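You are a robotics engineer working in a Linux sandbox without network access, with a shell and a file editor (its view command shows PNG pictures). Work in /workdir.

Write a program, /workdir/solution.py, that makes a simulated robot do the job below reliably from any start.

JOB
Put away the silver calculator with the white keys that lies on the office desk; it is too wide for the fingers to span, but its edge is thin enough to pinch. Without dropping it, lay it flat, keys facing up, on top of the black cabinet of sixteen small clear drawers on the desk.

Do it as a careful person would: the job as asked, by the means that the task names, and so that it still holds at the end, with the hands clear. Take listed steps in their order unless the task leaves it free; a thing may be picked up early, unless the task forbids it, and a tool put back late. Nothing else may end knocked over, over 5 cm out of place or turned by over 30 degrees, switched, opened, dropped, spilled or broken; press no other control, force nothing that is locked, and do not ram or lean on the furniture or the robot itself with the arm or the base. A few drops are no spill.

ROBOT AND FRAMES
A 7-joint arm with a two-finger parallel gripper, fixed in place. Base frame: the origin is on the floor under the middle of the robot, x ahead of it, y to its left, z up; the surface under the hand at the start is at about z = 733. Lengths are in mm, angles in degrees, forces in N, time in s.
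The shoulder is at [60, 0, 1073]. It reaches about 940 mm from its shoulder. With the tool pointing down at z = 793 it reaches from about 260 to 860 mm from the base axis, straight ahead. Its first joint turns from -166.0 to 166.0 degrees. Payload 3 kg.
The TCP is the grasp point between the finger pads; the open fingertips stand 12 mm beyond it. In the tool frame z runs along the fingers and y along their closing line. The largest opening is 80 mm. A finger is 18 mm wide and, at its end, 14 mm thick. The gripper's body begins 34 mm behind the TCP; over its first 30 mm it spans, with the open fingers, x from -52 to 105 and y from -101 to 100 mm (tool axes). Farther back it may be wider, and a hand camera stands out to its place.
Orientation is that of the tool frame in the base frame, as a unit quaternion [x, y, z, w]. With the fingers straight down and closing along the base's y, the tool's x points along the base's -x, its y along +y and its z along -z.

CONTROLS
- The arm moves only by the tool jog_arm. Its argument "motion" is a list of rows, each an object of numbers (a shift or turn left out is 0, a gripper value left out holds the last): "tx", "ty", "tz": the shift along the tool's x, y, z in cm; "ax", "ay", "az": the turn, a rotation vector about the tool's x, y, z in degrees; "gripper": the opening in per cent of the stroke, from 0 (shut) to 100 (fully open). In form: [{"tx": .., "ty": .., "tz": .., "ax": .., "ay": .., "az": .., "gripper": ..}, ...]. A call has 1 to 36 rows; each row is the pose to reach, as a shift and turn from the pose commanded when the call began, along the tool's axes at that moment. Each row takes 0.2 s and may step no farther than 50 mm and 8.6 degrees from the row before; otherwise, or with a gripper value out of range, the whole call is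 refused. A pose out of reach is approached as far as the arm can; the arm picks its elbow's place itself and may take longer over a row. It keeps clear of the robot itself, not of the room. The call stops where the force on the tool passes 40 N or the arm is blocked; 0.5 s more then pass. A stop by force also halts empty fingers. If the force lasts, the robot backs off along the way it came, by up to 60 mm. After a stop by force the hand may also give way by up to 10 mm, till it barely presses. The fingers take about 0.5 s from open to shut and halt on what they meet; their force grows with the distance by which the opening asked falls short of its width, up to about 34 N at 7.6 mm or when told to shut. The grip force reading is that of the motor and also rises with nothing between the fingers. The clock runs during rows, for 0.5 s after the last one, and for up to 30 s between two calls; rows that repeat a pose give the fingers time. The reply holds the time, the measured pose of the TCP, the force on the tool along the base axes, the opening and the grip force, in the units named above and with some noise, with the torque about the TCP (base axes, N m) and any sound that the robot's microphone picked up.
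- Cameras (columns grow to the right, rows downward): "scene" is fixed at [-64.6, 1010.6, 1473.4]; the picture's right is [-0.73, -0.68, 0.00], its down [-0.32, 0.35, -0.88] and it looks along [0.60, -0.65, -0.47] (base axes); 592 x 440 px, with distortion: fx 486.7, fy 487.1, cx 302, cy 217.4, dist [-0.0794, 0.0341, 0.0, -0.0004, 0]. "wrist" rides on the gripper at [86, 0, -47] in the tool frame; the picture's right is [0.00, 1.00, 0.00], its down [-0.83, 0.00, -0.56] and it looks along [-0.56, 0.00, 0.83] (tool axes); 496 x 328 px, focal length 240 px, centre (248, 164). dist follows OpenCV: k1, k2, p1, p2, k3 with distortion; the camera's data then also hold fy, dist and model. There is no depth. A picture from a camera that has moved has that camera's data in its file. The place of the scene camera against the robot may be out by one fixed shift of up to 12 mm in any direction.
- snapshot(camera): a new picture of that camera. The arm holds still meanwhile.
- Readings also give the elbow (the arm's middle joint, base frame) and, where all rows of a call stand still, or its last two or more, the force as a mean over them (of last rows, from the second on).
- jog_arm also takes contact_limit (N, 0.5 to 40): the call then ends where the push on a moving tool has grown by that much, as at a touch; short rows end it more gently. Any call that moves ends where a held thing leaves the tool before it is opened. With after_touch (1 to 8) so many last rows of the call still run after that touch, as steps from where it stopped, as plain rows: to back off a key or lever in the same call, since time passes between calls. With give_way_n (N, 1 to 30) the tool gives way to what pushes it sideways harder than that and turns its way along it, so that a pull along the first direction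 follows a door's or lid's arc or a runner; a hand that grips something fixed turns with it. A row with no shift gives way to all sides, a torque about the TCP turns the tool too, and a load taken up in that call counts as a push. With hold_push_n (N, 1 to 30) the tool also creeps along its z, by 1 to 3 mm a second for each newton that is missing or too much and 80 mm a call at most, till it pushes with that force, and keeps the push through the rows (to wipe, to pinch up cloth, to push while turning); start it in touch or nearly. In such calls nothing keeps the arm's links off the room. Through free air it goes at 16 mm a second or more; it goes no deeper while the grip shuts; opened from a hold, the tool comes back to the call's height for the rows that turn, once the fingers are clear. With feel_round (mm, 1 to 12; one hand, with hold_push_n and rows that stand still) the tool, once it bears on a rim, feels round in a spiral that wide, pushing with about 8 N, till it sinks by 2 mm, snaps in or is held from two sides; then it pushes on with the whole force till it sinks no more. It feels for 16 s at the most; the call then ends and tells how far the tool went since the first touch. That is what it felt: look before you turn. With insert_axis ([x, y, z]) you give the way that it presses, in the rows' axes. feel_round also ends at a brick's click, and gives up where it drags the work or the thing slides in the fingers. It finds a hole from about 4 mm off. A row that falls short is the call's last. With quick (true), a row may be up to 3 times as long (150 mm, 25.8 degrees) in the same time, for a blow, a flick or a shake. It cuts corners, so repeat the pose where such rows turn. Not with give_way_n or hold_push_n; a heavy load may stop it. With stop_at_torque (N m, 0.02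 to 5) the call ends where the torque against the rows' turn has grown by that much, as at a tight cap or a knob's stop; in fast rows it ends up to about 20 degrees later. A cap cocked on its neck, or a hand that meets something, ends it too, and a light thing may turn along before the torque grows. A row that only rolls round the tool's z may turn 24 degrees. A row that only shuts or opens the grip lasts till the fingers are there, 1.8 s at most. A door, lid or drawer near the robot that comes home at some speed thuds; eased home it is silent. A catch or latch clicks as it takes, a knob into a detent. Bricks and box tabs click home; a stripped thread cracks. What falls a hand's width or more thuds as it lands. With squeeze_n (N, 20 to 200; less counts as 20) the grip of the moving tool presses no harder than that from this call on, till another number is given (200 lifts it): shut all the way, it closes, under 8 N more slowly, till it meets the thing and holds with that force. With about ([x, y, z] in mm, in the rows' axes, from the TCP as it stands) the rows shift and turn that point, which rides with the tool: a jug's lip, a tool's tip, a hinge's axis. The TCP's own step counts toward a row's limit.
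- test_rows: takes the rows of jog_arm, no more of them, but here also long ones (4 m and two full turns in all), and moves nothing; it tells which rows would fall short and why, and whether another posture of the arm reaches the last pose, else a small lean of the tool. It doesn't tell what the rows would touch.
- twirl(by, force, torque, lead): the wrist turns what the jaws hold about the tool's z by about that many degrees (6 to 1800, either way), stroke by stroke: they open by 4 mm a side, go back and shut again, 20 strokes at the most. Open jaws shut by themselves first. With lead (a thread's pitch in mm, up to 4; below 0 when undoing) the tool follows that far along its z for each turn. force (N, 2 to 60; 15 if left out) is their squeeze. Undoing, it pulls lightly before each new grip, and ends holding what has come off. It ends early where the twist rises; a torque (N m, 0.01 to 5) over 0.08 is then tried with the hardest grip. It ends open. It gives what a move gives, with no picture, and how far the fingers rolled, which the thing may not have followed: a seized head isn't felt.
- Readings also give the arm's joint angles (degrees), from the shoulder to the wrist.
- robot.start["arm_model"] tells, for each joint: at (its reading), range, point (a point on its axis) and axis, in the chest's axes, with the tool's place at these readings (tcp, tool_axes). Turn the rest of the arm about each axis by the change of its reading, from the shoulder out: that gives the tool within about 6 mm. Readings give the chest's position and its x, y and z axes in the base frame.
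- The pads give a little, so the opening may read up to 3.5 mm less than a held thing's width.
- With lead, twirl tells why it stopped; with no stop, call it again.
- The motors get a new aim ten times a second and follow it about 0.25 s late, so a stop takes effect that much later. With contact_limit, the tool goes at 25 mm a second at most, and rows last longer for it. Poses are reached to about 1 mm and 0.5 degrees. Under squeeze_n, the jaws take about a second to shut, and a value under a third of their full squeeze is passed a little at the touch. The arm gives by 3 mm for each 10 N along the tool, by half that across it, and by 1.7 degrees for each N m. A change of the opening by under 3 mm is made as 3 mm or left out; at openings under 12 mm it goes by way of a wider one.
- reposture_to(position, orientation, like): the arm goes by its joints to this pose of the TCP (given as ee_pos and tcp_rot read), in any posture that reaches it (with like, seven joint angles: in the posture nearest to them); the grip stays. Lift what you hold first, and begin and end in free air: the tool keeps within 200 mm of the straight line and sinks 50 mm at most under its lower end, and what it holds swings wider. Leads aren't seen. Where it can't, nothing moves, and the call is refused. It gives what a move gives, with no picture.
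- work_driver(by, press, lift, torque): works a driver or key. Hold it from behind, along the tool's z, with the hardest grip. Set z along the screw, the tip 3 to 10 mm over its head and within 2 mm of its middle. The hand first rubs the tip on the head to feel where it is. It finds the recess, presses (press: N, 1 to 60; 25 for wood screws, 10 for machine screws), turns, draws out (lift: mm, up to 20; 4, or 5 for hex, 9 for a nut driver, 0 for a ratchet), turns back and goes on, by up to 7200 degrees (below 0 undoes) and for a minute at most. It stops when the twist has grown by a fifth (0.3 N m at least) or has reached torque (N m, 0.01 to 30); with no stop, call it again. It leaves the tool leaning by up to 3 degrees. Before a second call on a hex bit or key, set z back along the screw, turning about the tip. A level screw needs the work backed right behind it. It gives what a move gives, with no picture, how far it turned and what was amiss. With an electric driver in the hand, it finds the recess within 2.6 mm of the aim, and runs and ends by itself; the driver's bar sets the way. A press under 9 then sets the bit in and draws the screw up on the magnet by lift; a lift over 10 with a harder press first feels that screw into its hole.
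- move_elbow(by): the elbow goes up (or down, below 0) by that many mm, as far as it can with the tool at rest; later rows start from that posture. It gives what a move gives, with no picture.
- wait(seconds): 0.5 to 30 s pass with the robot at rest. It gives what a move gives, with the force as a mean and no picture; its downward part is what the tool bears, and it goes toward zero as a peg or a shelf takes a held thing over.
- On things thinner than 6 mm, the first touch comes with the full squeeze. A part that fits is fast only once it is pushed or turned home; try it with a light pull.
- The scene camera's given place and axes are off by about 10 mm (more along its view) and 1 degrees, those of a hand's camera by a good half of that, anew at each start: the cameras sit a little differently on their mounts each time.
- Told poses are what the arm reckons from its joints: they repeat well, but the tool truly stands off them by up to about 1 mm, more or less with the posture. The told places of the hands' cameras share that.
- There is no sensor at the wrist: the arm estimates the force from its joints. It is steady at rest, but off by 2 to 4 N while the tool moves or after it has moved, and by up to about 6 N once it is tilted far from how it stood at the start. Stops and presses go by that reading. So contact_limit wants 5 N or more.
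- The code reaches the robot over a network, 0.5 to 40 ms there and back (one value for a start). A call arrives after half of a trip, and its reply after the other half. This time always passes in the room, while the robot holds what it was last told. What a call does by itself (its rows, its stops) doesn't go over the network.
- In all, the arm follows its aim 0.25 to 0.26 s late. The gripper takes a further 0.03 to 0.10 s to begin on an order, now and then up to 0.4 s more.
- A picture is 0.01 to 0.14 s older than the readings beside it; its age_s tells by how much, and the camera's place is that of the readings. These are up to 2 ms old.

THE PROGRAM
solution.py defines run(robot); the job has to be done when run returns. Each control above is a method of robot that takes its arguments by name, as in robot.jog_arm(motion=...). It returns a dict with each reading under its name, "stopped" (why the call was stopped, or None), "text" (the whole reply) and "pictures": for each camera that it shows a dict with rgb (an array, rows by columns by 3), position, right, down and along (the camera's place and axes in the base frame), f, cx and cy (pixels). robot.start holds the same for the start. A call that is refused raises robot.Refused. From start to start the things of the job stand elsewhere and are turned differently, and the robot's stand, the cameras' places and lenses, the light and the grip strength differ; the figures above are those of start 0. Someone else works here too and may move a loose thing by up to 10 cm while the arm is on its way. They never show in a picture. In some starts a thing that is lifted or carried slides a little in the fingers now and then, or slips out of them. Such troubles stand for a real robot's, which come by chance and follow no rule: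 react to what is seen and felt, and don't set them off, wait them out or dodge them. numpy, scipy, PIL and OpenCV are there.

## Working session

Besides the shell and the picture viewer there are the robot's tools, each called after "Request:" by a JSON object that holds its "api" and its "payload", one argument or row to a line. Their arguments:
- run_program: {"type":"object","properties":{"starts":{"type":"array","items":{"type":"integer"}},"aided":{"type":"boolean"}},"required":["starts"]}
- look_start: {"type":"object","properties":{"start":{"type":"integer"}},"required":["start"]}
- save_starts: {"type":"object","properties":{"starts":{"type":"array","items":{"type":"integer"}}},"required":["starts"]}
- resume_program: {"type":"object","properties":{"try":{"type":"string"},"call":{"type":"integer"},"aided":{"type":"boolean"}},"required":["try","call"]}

Start 0 reads:
time: 0.0
ee_pos: [71.2, 543.7, 1212.8]
tcp_rot: [0.001, 1.0, 0.0, 0.0]
wrist_force: [0.0, 0.0, 0.0]
torque: [0.0, 0.0, 0.0]
opening: 80.1
finger_force: 0.0
joint angles: [81.7, -3.4, 6.9, 101.5, 0.4, 81.8, 88.6]
elbow: [58.9, 64.0, 1393.0]
chest position: [0.2, -0.2, 1073.1]
chest axes: [[1.0, -0.0004, 0.0], [0.0004, 1.0, 0.0], [0.0, 0.0, 1.0]]
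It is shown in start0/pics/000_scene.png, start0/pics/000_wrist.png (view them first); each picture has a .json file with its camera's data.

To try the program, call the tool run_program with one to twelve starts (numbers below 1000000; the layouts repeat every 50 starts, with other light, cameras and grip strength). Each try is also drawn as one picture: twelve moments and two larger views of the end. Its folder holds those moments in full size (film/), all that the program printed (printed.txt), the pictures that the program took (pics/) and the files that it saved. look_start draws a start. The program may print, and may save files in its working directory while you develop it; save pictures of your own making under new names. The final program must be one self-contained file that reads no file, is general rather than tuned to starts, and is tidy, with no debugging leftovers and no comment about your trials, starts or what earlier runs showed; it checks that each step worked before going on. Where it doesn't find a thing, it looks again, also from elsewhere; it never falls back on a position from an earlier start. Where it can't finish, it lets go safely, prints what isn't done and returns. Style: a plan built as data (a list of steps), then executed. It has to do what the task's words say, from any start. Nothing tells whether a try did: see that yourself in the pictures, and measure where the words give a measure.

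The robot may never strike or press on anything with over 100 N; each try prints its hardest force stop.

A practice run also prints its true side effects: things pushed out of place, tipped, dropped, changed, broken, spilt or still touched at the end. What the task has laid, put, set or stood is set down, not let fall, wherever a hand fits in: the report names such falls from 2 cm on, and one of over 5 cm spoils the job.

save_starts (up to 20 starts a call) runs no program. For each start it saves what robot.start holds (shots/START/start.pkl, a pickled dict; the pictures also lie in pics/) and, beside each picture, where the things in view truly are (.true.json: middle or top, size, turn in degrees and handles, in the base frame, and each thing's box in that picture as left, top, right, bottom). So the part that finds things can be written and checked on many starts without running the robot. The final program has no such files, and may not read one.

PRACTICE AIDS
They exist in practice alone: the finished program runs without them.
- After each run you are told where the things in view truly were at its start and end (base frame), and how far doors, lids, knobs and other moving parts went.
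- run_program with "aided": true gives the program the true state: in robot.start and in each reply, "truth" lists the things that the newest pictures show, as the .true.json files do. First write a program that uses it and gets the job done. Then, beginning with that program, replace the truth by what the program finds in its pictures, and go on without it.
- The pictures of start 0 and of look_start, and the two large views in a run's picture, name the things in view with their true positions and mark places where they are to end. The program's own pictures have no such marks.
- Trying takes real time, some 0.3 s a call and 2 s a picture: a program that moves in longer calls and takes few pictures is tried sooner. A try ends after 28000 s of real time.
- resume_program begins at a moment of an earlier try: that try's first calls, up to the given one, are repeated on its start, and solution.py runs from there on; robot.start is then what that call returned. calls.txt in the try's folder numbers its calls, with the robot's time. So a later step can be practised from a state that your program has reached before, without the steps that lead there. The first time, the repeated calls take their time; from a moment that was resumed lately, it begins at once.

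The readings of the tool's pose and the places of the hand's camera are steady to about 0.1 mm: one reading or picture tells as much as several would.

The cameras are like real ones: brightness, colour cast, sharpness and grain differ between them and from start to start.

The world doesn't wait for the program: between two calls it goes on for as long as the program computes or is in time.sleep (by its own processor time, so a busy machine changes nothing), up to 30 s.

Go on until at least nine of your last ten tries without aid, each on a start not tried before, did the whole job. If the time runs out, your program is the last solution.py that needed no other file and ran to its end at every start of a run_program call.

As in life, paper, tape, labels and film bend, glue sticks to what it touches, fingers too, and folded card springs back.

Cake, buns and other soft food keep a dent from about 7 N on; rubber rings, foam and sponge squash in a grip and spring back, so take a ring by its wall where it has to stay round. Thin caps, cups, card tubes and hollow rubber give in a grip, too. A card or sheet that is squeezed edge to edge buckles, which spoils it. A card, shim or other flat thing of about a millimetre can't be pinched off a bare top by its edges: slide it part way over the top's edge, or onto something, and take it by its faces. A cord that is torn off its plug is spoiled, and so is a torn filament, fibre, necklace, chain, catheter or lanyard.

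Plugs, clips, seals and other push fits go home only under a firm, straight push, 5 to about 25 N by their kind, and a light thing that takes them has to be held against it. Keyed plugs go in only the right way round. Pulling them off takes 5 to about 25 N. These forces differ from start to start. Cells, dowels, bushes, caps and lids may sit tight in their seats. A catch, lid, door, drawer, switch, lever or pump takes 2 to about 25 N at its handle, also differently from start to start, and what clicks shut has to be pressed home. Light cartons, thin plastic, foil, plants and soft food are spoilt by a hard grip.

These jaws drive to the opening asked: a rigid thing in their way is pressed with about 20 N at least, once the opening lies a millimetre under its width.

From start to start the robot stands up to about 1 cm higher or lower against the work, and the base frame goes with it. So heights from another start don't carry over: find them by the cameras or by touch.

View /workdir/start0/pics/000_scene.png

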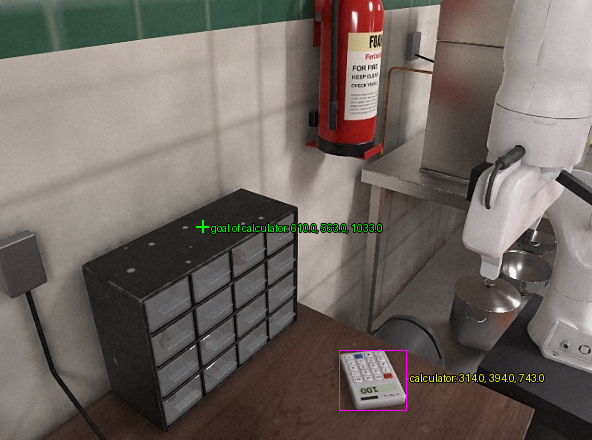

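View /workdir/start0/pics/000_wrist.png

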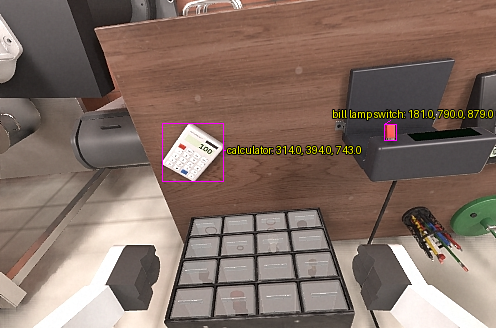

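```bash
cd /workdir; find . -type f | head -50; cat start0/pics/*.json; nproc; python3 -c "import cv2,scipy,numpy,sys;print(cv2.__version__,scipy.__version__,numpy.__version__,sys.version)"; pip list 2>/dev/null
```

```text
./start0/pics/000_scene.png
./start0/pics/000_wrist.json
./start0/pics/000_scene.json
./start0/pics/000_wrist.png
{"position": [-64.6, 1010.6, 1473.4], "right": [-0.7342, -0.679, 0.0], "down": [-0.3209, 0.347, -0.8813], "along": [0.5983, -0.647, -0.4726], "f": 486.7, "cx": 302.0, "cy": 217.4, "fy": 487.1, "dist": [-0.0794, 0.0341, 0.0, -0.0004, 0], "model": "radial", "age_s": 0.108}{"position": [-15.4, 544.9, 1259.1], "right": [0.0014, 1.0, -0.0005], "down": [0.8277, -0.0009, 0.5612], "along": [0.5612, -0.0012, -0.8277], "f": 239.6, "cx": 248.0, "cy": 164.0, "age_s": 0.11}2
4.12.0 1.16.1 2.3.5 3.13.15 (main, Aug  5 2026, 12:25:43) [GCC 15.3.0]
```

Request:
{"api": "save_starts", "payload": {
  "starts": [0,1,2,3,4,5,6,7,8,9,10,11,12,13,14,15,16,17,18,19]
}}

```text
shots/0: start.pkl, pics/000_scene.true.json, pics/000_wrist.true.json
shots/1: start.pkl, pics/000_scene.true.json, pics/000_wrist.true.json
shots/2: start.pkl, pics/000_scene.true.json, pics/000_wrist.true.json
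shots/3: start.pkl, pics/000_scene.true.json, pics/000_wrist.true.json
shots/4: start.pkl, pics/000_scene.true.json, pics/000_wrist.true.json
shots/5: start.pkl, pics/000_scene.true.json, pics/000_wrist.true.json
shots/6: start.pkl, pics/000_scene.true.json, pics/000_wrist.true.json
shots/7: start.pkl, pics/000_scene.true.json, pics/000_wrist.true.json
shots/8: start.pkl, pics/000_scene.true.json, pics/000_wrist.true.json
shots/9: start.pkl, pics/000_scene.true.json, pics/000_wrist.true.json
shots/10: start.pkl, pics/000_scene.true.json, pics/000_wrist.true.json
shots/11: start.pkl, pics/000_scene.true.json, pics/000_wrist.true.json
shots/12: start.pkl, pics/000_scene.true.json, pics/000_wrist.true.json
shots/13: start.pkl, pics/000_scene.true.json, pics/000_wrist.true.json
shots/14: start.pkl, pics/000_scene.true.json, pics/000_wrist.true.json
shots/15: start.pkl, pics/000_scene.true.json, pics/000_wrist.true.json
shots/16: start.pkl, pics/000_scene.true.json, pics/000_wrist.true.json
shots/17: start.pkl, pics/000_scene.true.json, pics/000_wrist.true.json
shots/18: start.pkl, pics/000_scene.true.json, pics/000_wrist.true.json
shots/19: start.pkl, pics/000_scene.true.json, pics/000_wrist.true.json
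```

Request:
{"api": "look_start", "payload": {
  "start": 1
}}

```text
time: 0.0
ee_pos: [235.8, 446.0, 1304.2]
tcp_rot: [0.0, 1.0, 0.0, 0.0]
wrist_force: [0.0, 0.0, 0.0]
torque: [0.0, 0.0, 0.0]
opening: 79.9
finger_force: 0.0
joint angles: [66.7, -12.1, 1.5, 97.7, 0.3, 94.4, 68.2]
elbow: [63.9, 14.0, 1399.0]
chest position: [-0.0, -0.1, 1073.1]
chest axes: [[1.0, 0.0, 0.0], [0.0, 1.0, 0.0], [0.0, 0.0, 1.0]]
pictures: runs/002_start1/pics/000_scene.png, runs/002_start1/pics/000_wrist.png
```

Request:
{"api": "save_starts", "payload": {
  "starts": [20,21,22,23,24,25,26,27,28,29,30,31,32,33,34]
}}

```text
shots/20: start.pkl, pics/000_scene.true.json, pics/000_wrist.true.json
shots/21: start.pkl, pics/000_scene.true.json, pics/000_wrist.true.json
shots/22: start.pkl, pics/000_scene.true.json, pics/000_wrist.true.json
shots/23: start.pkl, pics/000_scene.true.json, pics/000_wrist.true.json
shots/24: start.pkl, pics/000_scene.true.json, pics/000_wrist.true.json
shots/25: start.pkl, pics/000_scene.true.json, pics/000_wrist.true.json
shots/26: start.pkl, pics/000_scene.true.json, pics/000_wrist.true.json
shots/27: start.pkl, pics/000_scene.true.json, pics/000_wrist.true.json
shots/28: start.pkl, pics/000_scene.true.json, pics/000_wrist.true.json
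shots/29: start.pkl, pics/000_scene.true.json, pics/000_wrist.true.json
shots/30: start.pkl, pics/000_scene.true.json, pics/000_wrist.true.json
shots/31: start.pkl, pics/000_scene.true.json, pics/000_wrist.true.json
shots/32: start.pkl, pics/000_scene.true.json, pics/000_wrist.true.json
shots/33: start.pkl, pics/000_scene.true.json, pics/000_wrist.true.json
shots/34: start.pkl, pics/000_scene.true.json, pics/000_wrist.true.json
```

```bash
cd /workdir; ls shots/0 shots/0/pics; cat shots/0/pics/*.true.json; python3 -c "
import pickle
d=pickle.load(open('shots/0/start.pkl','rb'))
for k,v in d.items():
    if k=='pictures':
        for c,p in v.items(): print(c,{a:(b if a!='rgb' else b.shape) for a,b in p.items()})
    else: print(k,repr(v))
"
python3 -c "
from PIL import Image
for cam in ['scene','wrist']:
  for b in range(2):
    ims=[Image.open(f'shots/{i}/pics/000_{cam}.png') for i in range(b*9,b*9+9)]
    w,h=ims[0].size
    m=Image.new('RGB',(3*w,3*h))
    for i,im in enumerate(ims): m.paste(im,((i%3)*w,(i//3)*h))
    m.save(f'/tmp/m_{cam}{b}.png')
"
```

```text
shots/0:
pics
start.pkl

shots/0/pics:
000_scene.json
000_scene.png
000_scene.true.json
000_wrist.json
000_wrist.png
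000_wrist.true.json
{"time_s": 0.0, "things": [{"name": "calculator", "centre": [314.0, 394.0, 743.0], "size": [100.0, 145.0, 20.0], "yaw": 52.0, "tilt": 0, "foot_top_z": [733.0, 753.0], "box": [339, 350, 406, 410]}, {"name": "spares cabinet top", "top": [610.0, 563.0, 1033.0], "size": [388.0, 148.0], "yaw": -84.0}, {"name": "bill lamp switch", "centre": [181.0, 790.0, 879.0], "handles": [[174.0, 789.0, 875.0]], "moves": "turns", "axis": [-0.1, 0.99, 0.0], "pivot": [194.0, 791.0, 885.0], "now": -25.0, "shut_open": [-25.0, 25.0]}]}{"time_s": 0.0, "things": [{"name": "calculator", "centre": [314.0, 394.0, 743.0], "size": [100.0, 145.0, 20.0], "yaw": 52.0, "tilt": 0, "foot_top_z": [733.0, 753.0], "box": [162, 123, 223, 181]}, {"name": "spares cabinet top", "top": [610.0, 563.0, 1033.0], "size": [388.0, 148.0], "yaw": -84.0}, {"name": "bill lamp switch", "centre": [181.0, 790.0, 879.0], "handles": [[174.0, 789.0, 875.0]], "moves": "turns", "axis": [-0.1, 0.99, 0.0], "pivot": [194.0, 791.0, 885.0], "now": -25.0, "shut_open": [-25.0, 25.0], "box": [384, 124, 396, 140]}]}stopped None
text 'time: 0.0\nee_pos: [71.2, 543.7, 1212.8]\ntcp_rot: [0.001, 1.0, 0.0, 0.0]\nwrist_force: [0.0, 0.0, 0.0]\ntorque: [0.0, 0.0, 0.0]\nopening: 80.1\nfinger_force: 0.0\njoint angles: [81.7, -3.4, 6.9, 101.5, 0.4, 81.8, 88.6]\nelbow: [58.9, 64.0, 1393.0]\nchest position: [0.2, -0.2, 1073.1]\nchest axes: [[1.0, -0.0004, 0.0], [0.0004, 1.0, 0.0], [0.0, 0.0, 1.0]]'
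time 0.0
ee_pos [71.2, 543.7, 1212.8]
tcp_rot [0.001, 1.0, 0.0, 0.0]
wrist_force [0.0, 0.0, 0.0]
torque [0.0, 0.0, 0.0]
opening 80.1
finger_force 0.0
joint angles [81.7, -3.4, 6.9, 101.5, 0.4, 81.8, 88.6]
elbow [58.9, 64.0, 1393.0]
chest position [0.2, -0.2, 1073.1]
chest axes [[1.0, -0.0004, 0.0], [0.0004, 1.0, 0.0], [0.0, 0.0, 1.0]]
scene {'position': array([ -64.6, 1010.6, 1473.4]), 'right': array([-0.7342, -0.679 ,  0.    ]), 'down': array([-0.3209,  0.347 , -0.8813]), 'along': array([ 0.5983, -0.647 , -0.4726]), 'f': 486.7, 'cx': 302.0, 'cy': 217.4, 'fy': 487.1, 'dist': array([-0.0794,  0.0341,  0.    , -0.0004,  0.    ]), 'model': 'radial', 'age_s': 0.108, 'rgb': (440, 592, 3)}
wrist {'position': array([ -15.4,  544.9, 1259.1]), 'right': array([ 1.4e-03,  1.0e+00, -5.0e-04]), 'down': array([ 0.8277, -0.0009,  0.5612]), 'along': array([ 0.5612, -0.0012, -0.8277]), 'f': 239.6, 'cx': 248.0, 'cy': 164.0, 'age_s': 0.11, 'rgb': (328, 496, 3)}
arm_model {'at': [81.7, -3.35, 6.91, 101.54, 0.41, 81.82, 88.58], 'range': [[-164.0, 164.0], [-99.0, 99.0], [-164.0, 164.0], [6.0, 174.0], [-164.0, 164.0], [-33.0, 179.0], [-209.0, 119.0]], 'point': [[60.0, 0.0, 0.0], [60.0, 0.0, 0.0], [57.3, -18.3, 315.5], [59.3, 64.0, 320.3], [68.7, 455.8, 347.0], [68.7, 455.8, 347.0], [70.9, 543.7, 240.0]], 'axis': [[0.0, 0.0, 1.0], [-0.9895, 0.1443, 0.0], [-0.0084, -0.0579, 0.9983], [-0.9997, 0.0244, -0.007], [0.0251, 0.9894, -0.1429], [-0.9997, 0.0254, 0.0001], [-0.0001, -0.0006, -1.0]], 'slides': [False, False, False, False, False, False, False], 'tcp': [70.9, 543.6, 140.0], 'tool_axes': [[-1.0, 0.0006, 0.0001], [0.0006, 1.0, -0.0006], [-0.0001, -0.0006, -1.0]]}
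```

View /tmp/m_scene0.png

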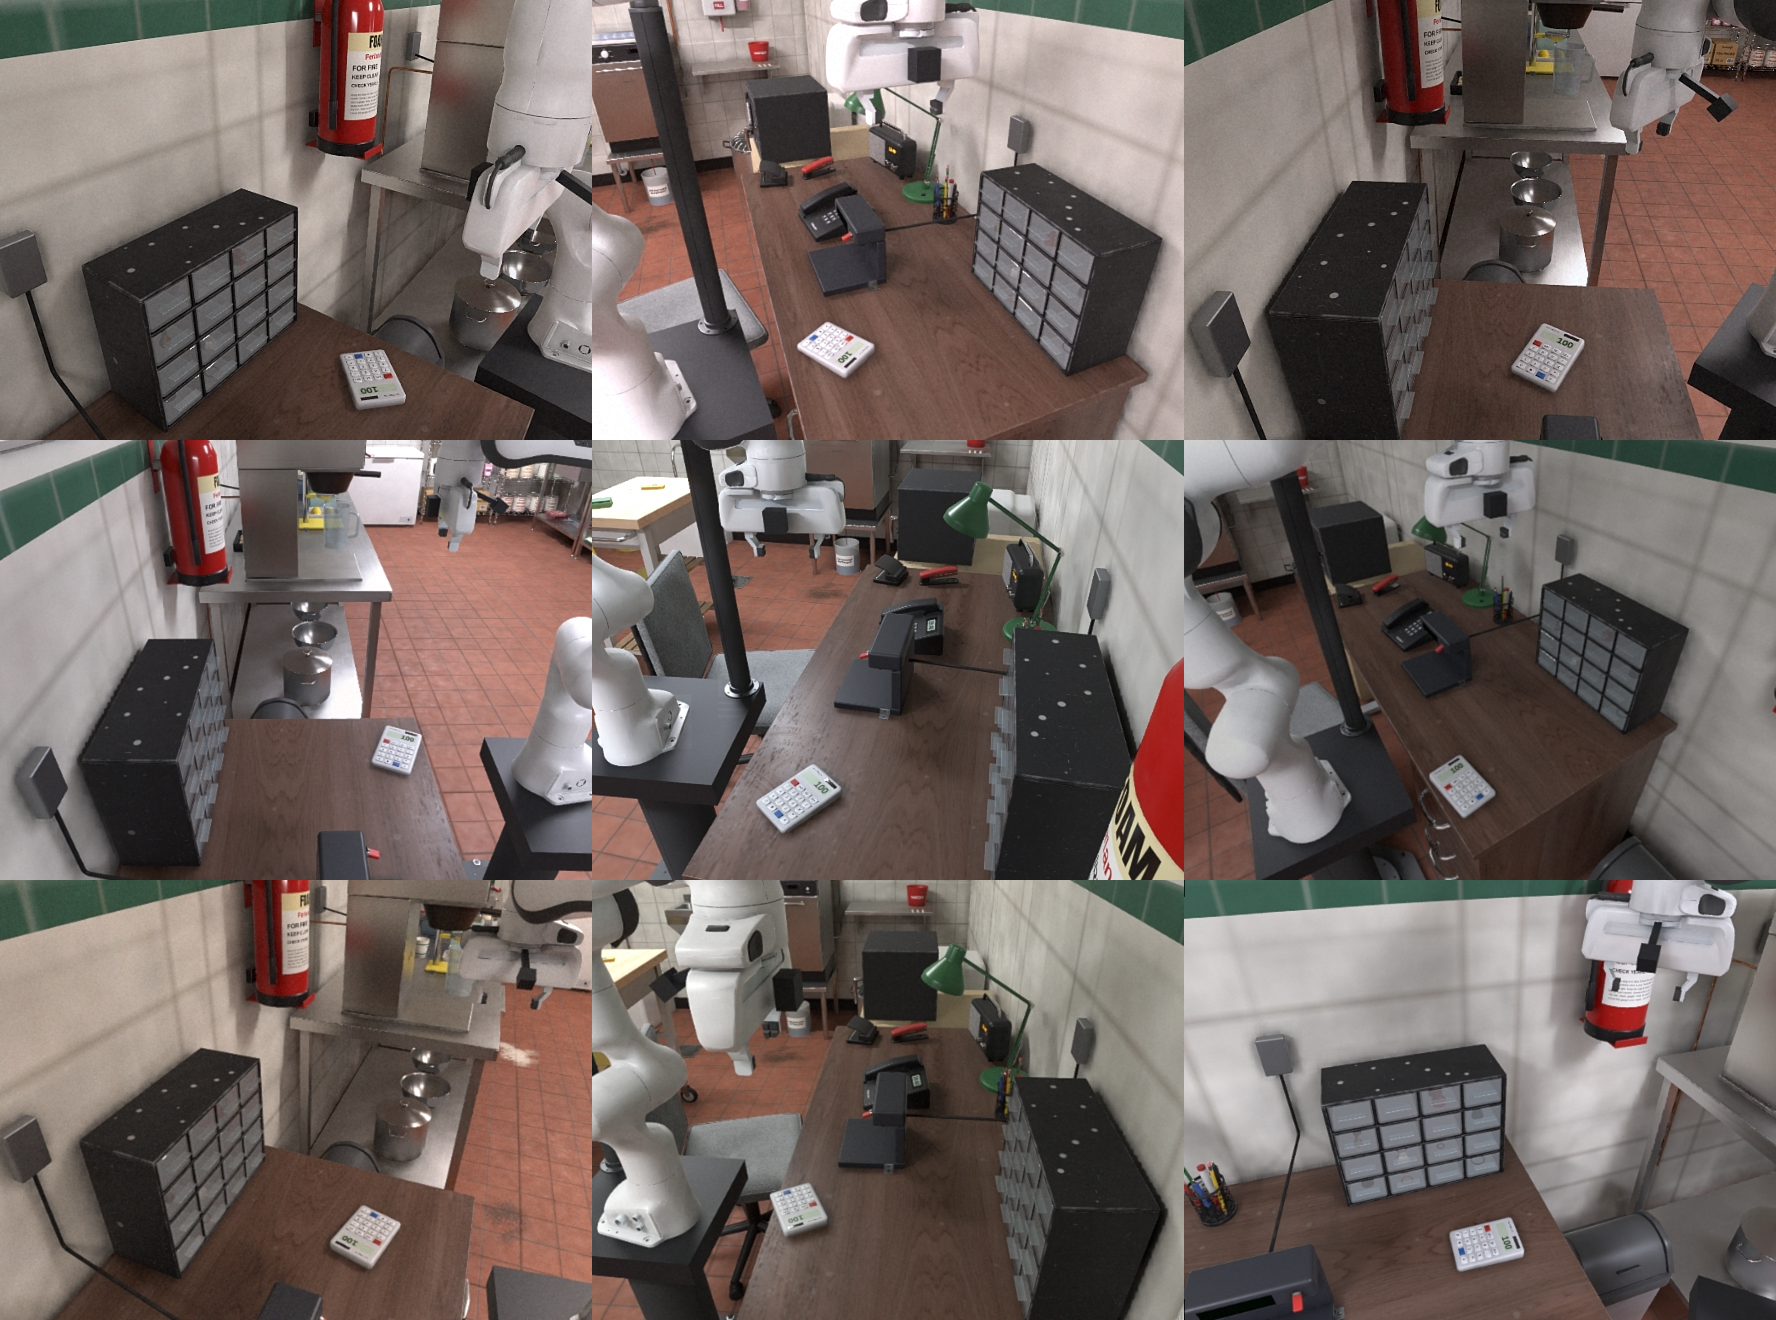

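View /tmp/m_wrist0.png

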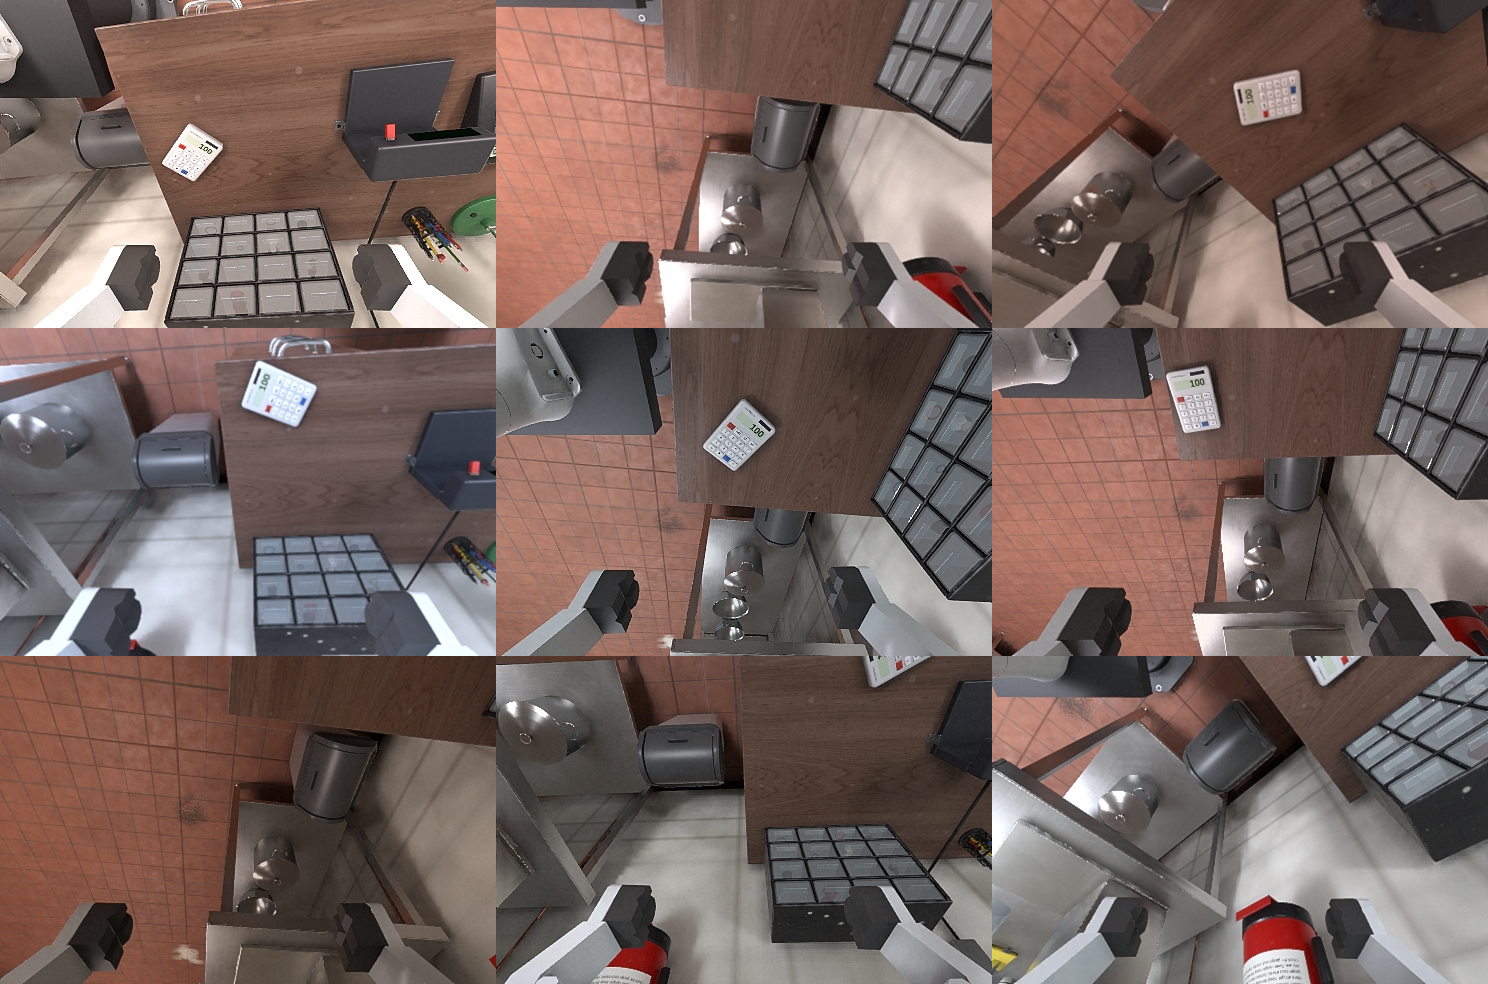

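```bash
cd /workdir; cat > /tmp/tab.py <<'E'
import pickle,json,numpy as np,glob
from scipy.spatial.transform import Rotation as R
for i in range(35):
    d=pickle.load(open(f'shots/{i}/start.pkl','rb'))
    th={}
    for c in ['scene','wrist']:
        for t in json.load(open(f'shots/{i}/pics/000_{c}.true.json'))['things']: th[t['name']]=t
    c=th['calculator'];k=th['spares cabinet top']
    Rm=R.from_quat(d['tcp_rot']).as_matrix()
    w=d['pictures']['wrist']
    print(i,'calc',c['centre'],c['size'],c['yaw'],'cab',k['top'],k['size'],k['yaw'],'sw',th.get('bill lamp switch',{}).get('centre'),'ee',d['ee_pos'],round(np.degrees(np.arctan2(Rm[1,0],Rm[0,0]))),[n for n in th if n not in('calculator','spares cabinet top','bill lamp switch')])
print()
for i in range(35):
    d=pickle.load(open(f'shots/{i}/start.pkl','rb'))
    Rm=R.from_quat(d['tcp_rot']).as_matrix()
    w=d['pictures']['wrist'];s=d['pictures']['scene']
    print(i,np.round(Rm.T@(w['position']-d['ee_pos'])),np.round(Rm.T@w['along'],2),w['f'],w['rgb'].shape,w.get('dist'),s['position'],s['f'],s['rgb'].shape,s.get('model'),d['chest position'],d['joint angles'])
E
python3 /tmp/tab.py
```

```text
0 calc [314.0, 394.0, 743.0] [100.0, 145.0, 20.0] 52.0 cab [610.0, 563.0, 1033.0] [388.0, 148.0] -84.0 sw [181.0, 790.0, 879.0] ee [71.2, 543.7, 1212.8] 180 []
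1 calc [31.0, 388.0, 738.0] [100.0, 145.0, 20.0] -64.0 cab [134.0, 880.0, 1028.0] [388.0, 148.0] -6.0 sw None ee [235.8, 446.0, 1304.2] 180 []
2 calc [393.0, 394.0, 731.0] [100.0, 145.0, 20.0] -169.0 cab [645.0, 624.0, 1021.0] [388.0, 148.0] -50.0 sw [163.0, 576.0, 867.0] ee [296.2, 333.0, 1219.3] -180 []
3 calc [402.0, -80.0, 736.0] [100.0, 145.0, 20.0] 159.0 cab [927.0, 72.0, 1026.0] [388.0, 148.0] -87.0 sw None ee [348.7, -144.0, 1274.1] 180 []
4 calc [173.0, 403.0, 738.0] [100.0, 145.0, 20.0] 49.0 cab [167.0, 868.0, 1028.0] [388.0, 148.0] -6.0 sw [-145.0, 497.0, 874.0] ee [51.5, 399.5, 1208.8] -180 []
5 calc [168.0, 340.0, 746.0] [100.0, 145.0, 20.0] 100.0 cab [51.0, 878.0, 1036.0] [388.0, 148.0] 2.0 sw None ee [98.6, 449.5, 1320.2] -180 []
6 calc [186.0, 477.0, 735.0] [100.0, 145.0, 20.0] 70.0 cab [189.0, 872.0, 1025.0] [388.0, 148.0] -6.0 sw None ee [358.1, 275.7, 1222.6] 180 []
7 calc [347.0, 54.0, 744.0] [100.0, 145.0, 20.0] -150.0 cab [900.0, -4.0, 1034.0] [388.0, 148.0] -87.0 sw None ee [443.7, -272.3, 1316.5] 180 []
8 calc [56.0, 650.0, 747.0] [100.0, 145.0, 20.0] -141.0 cab [210.0, 904.0, 1037.0] [388.0, 148.0] -48.0 sw None ee [172.8, 441.5, 1312.5] 180 ['fire extinguisher']
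9 calc [378.0, 49.0, 750.0] [100.0, 145.0, 20.0] -4.0 cab [865.0, 41.0, 1040.0] [388.0, 148.0] -84.0 sw None ee [368.8, -316.1, 1251.2] 180 []
10 calc [352.0, 448.0, 732.0] [100.0, 145.0, 20.0] -167.0 cab [848.0, 383.0, 1022.0] [388.0, 148.0] -91.0 sw None ee [407.7, 173.2, 1278.0] 180 []
11 calc [118.0, 561.0, 731.0] [100.0, 145.0, 20.0] -57.0 cab [519.0, 564.0, 1021.0] [388.0, 148.0] -84.0 sw None ee [462.5, 260.4, 1257.5] -180 ['fire extinguisher', 'top right spares cabinet drawer', 'top third spares cabinet drawer', 'spare knob', 'second right spares cabinet drawer', 'second third spares cabinet drawer']
12 calc [-8.0, 509.0, 733.0] [100.0, 145.0, 20.0] 19.0 cab [55.0, 891.0, 1023.0] [388.0, 148.0] 2.0 sw [-204.0, 481.0, 869.0] ee [-280.4, 396.0, 1232.3] -180 []
13 calc [67.0, 350.0, 732.0] [100.0, 145.0, 20.0] -170.0 cab [112.0, 883.0, 1022.0] [388.0, 148.0] -2.0 sw [-171.0, 490.0, 869.0] ee [-41.7, 390.0, 1266.4] 180 []
14 calc [318.0, 545.0, 739.0] [100.0, 145.0, 20.0] 54.0 cab [738.0, 545.0, 1030.0] [388.0, 148.0] -86.0 sw None ee [514.9, 217.2, 1319.4] 180 ['fire extinguisher', 'top right spares cabinet drawer']
15 calc [345.0, 391.0, 737.0] [100.0, 145.0, 20.0] -32.0 cab [540.0, 746.0, 1027.0] [388.0, 148.0] -46.0 sw None ee [276.1, 468.8, 1259.3] 180 ['spare knob']
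16 calc [283.0, 461.0, 746.0] [100.0, 145.0, 20.0] 38.0 cab [201.0, 833.0, 1036.0] [388.0, 148.0] -7.0 sw [-114.0, 465.0, 882.0] ee [-126.7, 486.9, 1267.5] 180 []
17 calc [371.0, 440.0, 747.0] [100.0, 145.0, 20.0] -52.0 cab [713.0, 461.0, 1037.0] [388.0, 148.0] -95.0 sw None ee [444.9, -39.4, 1261.7] 180 ['fire extinguisher']
18 calc [140.0, 597.0, 730.0] [100.0, 145.0, 20.0] 136.0 cab [684.0, 545.0, 1020.0] [388.0, 148.0] -85.0 sw None ee [465.4, 137.2, 1303.9] 180 ['fire extinguisher']
19 calc [390.0, -230.0, 739.0] [100.0, 145.0, 20.0] 39.0 cab [873.0, -85.0, 1029.0] [388.0, 148.0] -92.0 sw [478.0, 196.0, 875.0] ee [444.4, 185.9, 1301.0] 180 []
20 calc [266.0, 355.0, 745.0] [100.0, 145.0, 20.0] 156.0 cab [94.0, 876.0, 1035.0] [388.0, 148.0] -2.0 sw None ee [260.2, 296.9, 1224.1] 180 []
21 calc [371.0, 474.0, 732.0] [100.0, 145.0, 20.0] 39.0 cab [722.0, 433.0, 1022.0] [388.0, 148.0] -97.0 sw None ee [296.7, 470.4, 1265.4] 180 []
22 calc [205.0, 395.0, 742.0] [100.0, 145.0, 20.0] 138.0 cab [62.0, 886.0, 1032.0] [388.0, 148.0] -1.0 sw [-213.0, 487.0, 878.0] ee [-169.0, 459.1, 1213.5] -180 []
23 calc [435.0, 67.0, 738.0] [100.0, 145.0, 20.0] -164.0 cab [706.0, 549.0, 1028.0] [388.0, 148.0] -48.0 sw None ee [450.0, 301.4, 1274.5] 180 ['spare knob']
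24 calc [218.0, 333.0, 730.0] [100.0, 145.0, 20.0] 156.0 cab [126.0, 851.0, 1020.0] [388.0, 148.0] -4.0 sw [-170.0, 467.0, 866.0] ee [-38.6, 456.7, 1275.7] -180 []
25 calc [165.0, 598.0, 735.0] [100.0, 145.0, 20.0] -127.0 cab [75.0, 875.0, 1025.0] [388.0, 148.0] -4.0 sw None ee [44.0, 433.5, 1211.4] 180 []
26 calc [513.0, 393.0, 744.0] [100.0, 145.0, 20.0] -150.0 cab [781.0, 507.0, 1034.0] [388.0, 148.0] -91.0 sw None ee [213.3, 462.9, 1241.8] 180 []
27 calc [508.0, 324.0, 734.0] [100.0, 145.0, 20.0] 49.0 cab [867.0, 250.0, 1024.0] [388.0, 148.0] -95.0 sw [489.0, 553.0, 870.0] ee [399.1, 311.8, 1236.1] 180 []
28 calc [203.0, 508.0, 740.0] [100.0, 145.0, 20.0] -48.0 cab [117.0, 880.0, 1030.0] [388.0, 148.0] -4.0 sw None ee [217.4, 474.6, 1317.6] 180 []
29 calc [97.0, 492.0, 733.0] [100.0, 145.0, 20.0] -148.0 cab [133.0, 881.0, 1023.0] [388.0, 148.0] -2.0 sw None ee [197.6, 346.4, 1229.4] 180 []
30 calc [335.0, 419.0, 741.0] [100.0, 145.0, 20.0] -5.0 cab [694.0, 574.0, 1031.0] [388.0, 148.0] -87.0 sw None ee [459.0, 287.1, 1263.6] 180 ['fire extinguisher', 'top right spares cabinet drawer', 'spare knob', 'top third spares cabinet drawer']
31 calc [56.0, 449.0, 738.0] [100.0, 145.0, 20.0] 15.0 cab [-16.0, 856.0, 1028.0] [388.0, 148.0] 5.0 sw [-247.0, 429.0, 874.0] ee [-107.2, 473.6, 1216.0] 180 ['top left spares cabinet drawer', 'top second spares cabinet drawer', 'spare knob']
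32 calc [557.0, 227.0, 738.0] [100.0, 145.0, 20.0] 56.0 cab [700.0, 598.0, 1028.0] [388.0, 148.0] -46.0 sw None ee [373.8, 296.9, 1214.3] 180 []
33 calc [35.0, 393.0, 743.0] [100.0, 145.0, 20.0] 152.0 cab [127.0, 872.0, 1034.0] [388.0, 148.0] -5.0 sw None ee [329.6, 394.7, 1281.1] 180 []
34 calc [472.0, 149.0, 742.0] [100.0, 145.0, 20.0] -94.0 cab [856.0, 115.0, 1032.0] [388.0, 148.0] -91.0 sw None ee [423.7, 58.5, 1230.5] -180 []

0 [ 87.   1. -46.] [-0.56 -0.    0.83] 239.6 (328, 496, 3) None [ -64.6 1010.6 1473.4] 486.7 (440, 592, 3) radial [0.2, -0.2, 1073.1] [81.7, -3.4, 6.9, 101.5, 0.4, 81.8, 88.6]
1 [ 86.   1. -46.] [-0.56  0.    0.83] 239.6 (328, 496, 3) None [ 755.7  157.6 1465.7] 463.5 (440, 592, 3) radial [-0.0, -0.1, 1073.1] [66.7, -12.1, 1.5, 97.7, 0.3, 94.4, 68.2]
2 [ 86.   1. -46.] [-0.56  0.    0.83] 239.6 (328, 496, 3) None [  16.   976.3 1489.5] 492.0 (440, 592, 3) radial [-0.1, 0.2, 1072.8] [50.0, -27.2, 3.7, 124.2, 1.7, 83.0, 53.0]
3 [ 87.   1. -46.] [-0.56 -0.    0.83] 239.6 (328, 496, 3) None [ 607.8  771.4 1554. ] 448.2 (440, 592, 3) radial [-0.2, -0.0, 1073.1] [-16.2, -40.6, -6.4, 125.5, -4.2, 95.0, -21.4]
4 [ 86.   1. -46.] [-0.56  0.    0.83] 239.6 (328, 496, 3) None [ 834.5  648.7 1518.2] 504.1 (440, 592, 3) radial [-0.0, -0.1, 1073.2] [64.5, -31.4, 20.6, 127.0, 10.7, 82.7, 81.0]
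5 [ 87.   1. -46.] [-0.56 -0.    0.83] 239.6 (328, 496, 3) None [ 678.8  110.1 1546. ] 384.9 (440, 592, 3) radial [0.1, 0.1, 1073.1] [68.1, -16.7, 13.6, 99.2, 3.8, 96.9, 81.5]
6 [ 87.   1. -46.] [-0.56 -0.    0.83] 239.6 (328, 496, 3) None [-501.1  448.8 1503.1] 458.3 (440, 592, 3) radial [0.0, -0.0, 1072.9] [38.2, -27.6, 3.6, 124.1, 1.7, 83.5, 41.2]
7 [ 86.   1. -46.] [-0.56  0.    0.83] 239.6 (328, 496, 3) None [ 651.5 -782.2 1566.3] 503.7 (440, 592, 3) radial [-0.1, -0.1, 1073.1] [-18.6, -13.4, -14.0, 96.6, -3.2, 96.4, -32.6]
8 [ 86.   1. -46.] [-0.56 -0.    0.83] 239.6 (328, 496, 3) None [-483.   406.  1521.7] 425.8 (440, 592, 3) radial [-0.0, -0.1, 1072.9] [72.9, -15.8, 2.2, 100.2, 0.6, 95.6, 75.1]
9 [ 87.   1. -46.] [-0.56  0.    0.83] 239.6 (328, 496, 3) None [ 732.1 -771.5 1537.9] 532.6 (440, 592, 3) radial [0.0, 0.1, 1072.9] [-22.3, -22.1, -18.7, 113.8, -6.9, 87.3, -39.3]
10 [ 86.   1. -46.] [-0.56  0.    0.83] 239.6 (328, 496, 3) None [ -95.   662.9 1537.7] 372.1 (440, 592, 3) radial [-0.0, -0.0, 1073.2] [20.5, -29.0, 4.3, 116.9, 2.1, 92.0, 24.3]
11 [ 86.   1. -46.] [-0.56  0.    0.83] 239.6 (328, 496, 3) None [-180.   684.2 1660.8] 385.6 (440, 592, 3) radial [-0.0, 0.1, 1073.1] [30.5, -13.8, 2.1, 106.4, 0.5, 87.5, 32.3]
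12 [ 86.   1. -46.] [-0.56 -0.    0.83] 239.6 (328, 496, 3) None [ 441.9  146.3 1545.3] 414.7 (440, 592, 3) radial [0.1, 0.0, 1072.9] [35.1, -41.9, 67.6, 100.1, 38.5, 96.9, 101.5]
13 [ 86.   1. -46.] [-0.56  0.    0.83] 239.6 (328, 496, 3) None [ 436.2   48.4 1707.1] 404.4 (440, 592, 3) radial [0.1, -0.1, 1072.9] [74.1, -29.8, 22.2, 116.8, 10.8, 91.0, 93.8]
14 [ 87.   1. -46.] [-0.56 -0.    0.83] 239.6 (328, 496, 3) None [ 232.6 1061.5 1590.7] 411.6 (440, 592, 3) radial [0.1, -0.3, 1073.0] [24.6, -6.7, 0.9, 89.5, 0.1, 97.2, 25.5]
15 [ 86.   1. -46.] [-0.56  0.    0.83] 239.6 (328, 496, 3) None [ 618.4 -159.9 1928.3] 548.7 (440, 592, 3) radial [0.0, -0.1, 1073.1] [64.6, -7.3, 0.6, 99.3, 0.1, 88.0, 65.2]
16 [ 87.   1. -46.] [-0.56  0.    0.83] 239.6 (328, 496, 3) None [ 790.4  565.4 1569.9] 415.5 (440, 592, 3) radial [-0.2, 0.1, 1072.9] [66.3, -8.2, 40.9, 96.6, 5.3, 89.7, 106.8]
17 [ 86.   1. -46.] [-0.56  0.    0.83] 239.6 (328, 496, 3) None [ -43.6  804.9 2048.9] 548.7 (440, 592, 3) radial [-0.1, 0.1, 1073.1] [-4.0, -29.7, -1.4, 120.0, -0.7, 89.8, -5.0]
18 [ 86.   1. -46.] [-0.56  0.    0.83] 239.6 (328, 496, 3) None [-117.1 1233.6 1851.3] 505.9 (440, 592, 3) radial [-0.0, 0.0, 1073.1] [13.0, -21.1, 4.4, 106.4, 1.6, 94.6, 17.1]
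19 [ 83.   1. -41.] [-0.56  0.    0.83] 239.6 (328, 496, 3) None [ 228.8 -762.1 1457.5] 364.2 (440, 592, 3) radial [0.1, -0.0, 1072.9] [22.1, -21.3, 2.8, 107.0, 1.1, 94.4, 24.9]
20 [ 87.   1. -46.] [-0.56 -0.    0.83] 239.6 (328, 496, 3) None [-530.   437.  1658.3] 427.8 (440, 592, 3) radial [-0.2, 0.1, 1073.1] [51.9, -36.0, 3.0, 130.2, 1.8, 85.8, 54.2]
21 [ 86.   1. -46.] [-0.56 -0.    0.83] 239.6 (328, 496, 3) None [ 627.3 1297.4 1803.2] 548.7 (440, 592, 3) radial [-0.0, 0.1, 1073.2] [62.0, -5.2, 1.2, 96.0, 0.1, 89.2, 63.2]
22 [ 86.   1. -46.] [-0.56 -0.    0.83] 239.6 (328, 496, 3) None [ 637.9  289.1 1640.8] 381.7 (440, 592, 3) radial [0.1, 0.0, 1073.0] [100.8, -9.1, 14.4, 107.6, 2.3, 81.3, 114.6]
23 [ 86.   1. -46.] [-0.56  0.    0.83] 239.6 (328, 496, 3) None [ 918.9 -604.3 1786.5] 548.7 (440, 592, 3) radial [0.1, -0.0, 1072.9] [35.1, -10.9, 2.2, 100.9, 0.5, 90.1, 37.3]
24 [ 87.   2. -46.] [-0.56  0.    0.83] 239.6 (328, 496, 3) None [ 799.2  218.  1489.9] 402.4 (440, 592, 3) radial [0.1, -0.1, 1073.1] [48.9, -22.6, 42.0, 104.9, 14.8, 92.0, 89.1]
25 [ 86.   1. -46.] [-0.56 -0.    0.83] 239.6 (328, 496, 3) None [-401.6  623.2 1674.4] 530.2 (440, 592, 3) radial [0.1, 0.1, 1073.0] [65.4, -24.8, 21.6, 121.5, 9.1, 81.9, 83.9]
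26 [ 86.   1. -46.] [-0.56  0.    0.83] 239.6 (328, 496, 3) None [ -43.8  769.1 1539.8] 472.5 (440, 592, 3) radial [-0.1, -0.0, 1073.0] [70.4, -12.9, 1.1, 107.8, 0.2, 85.1, 71.4]
27 [ 86.   1. -46.] [-0.56 -0.    0.83] 239.6 (328, 496, 3) None [ 719.5 -353.  1541. ] 538.9 (440, 592, 3) radial [0.1, 0.1, 1073.0] [39.3, -17.7, 2.8, 113.4, 0.9, 84.3, 41.8]
28 [ 86.   1. -46.] [-0.56  0.    0.83] 239.6 (328, 496, 3) None [-417.8  599.3 1671.4] 488.1 (440, 592, 3) radial [0.1, -0.1, 1073.1] [71.1, -7.5, 0.5, 90.6, 0.1, 96.9, 71.6]
29 [ 86.   1. -46.] [-0.56  0.    0.83] 239.6 (328, 496, 3) None [-394.3  626.6 1681. ] 476.4 (440, 592, 3) radial [0.0, 0.0, 1073.2] [78.8, -33.6, -7.7, 127.4, -4.2, 86.0, 72.8]
30 [ 86.   1. -46.] [-0.56 -0.    0.83] 239.6 (328, 496, 3) None [7.0000e-01 1.0184e+03 1.4976e+03] 464.7 (440, 592, 3) radial [0.0, -0.2, 1073.0] [33.0, -11.6, 2.4, 103.2, 0.5, 88.4, 35.3]
31 [ 86.   1. -46.] [-0.56 -0.    0.83] 239.6 (328, 496, 3) None [-693.1  651.2 1477.4] 491.8 (440, 592, 3) radial [-0.1, -0.0, 1072.9] [57.3, -16.2, 45.4, 109.1, 11.5, 82.4, 100.0]
32 [ 87.   1. -46.] [-0.56  0.    0.83] 239.6 (328, 496, 3) None [ 168.   930.8 1551.9] 533.7 (440, 592, 3) radial [0.1, 0.2, 1072.9] [40.2, -23.1, 2.6, 121.5, 1.1, 81.6, 42.6]
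33 [ 87.   1. -46.] [-0.56 -0.    0.83] 239.6 (328, 496, 3) None [-412.9  868.6 1659.6] 419.3 (440, 592, 3) radial [0.0, 0.1, 1072.9] [53.4, -13.4, 1.9, 102.5, 0.4, 90.9, 55.3]
34 [ 86.   1. -46.] [-0.56 -0.    0.83] 239.6 (328, 496, 3) None [ 677.6  825.2 1458.3] 486.1 (440, 592, 3) radial [0.0, 0.1, 1073.0] [2.4, -34.2, 4.9, 127.9, 2.7, 86.1, 6.4]
```

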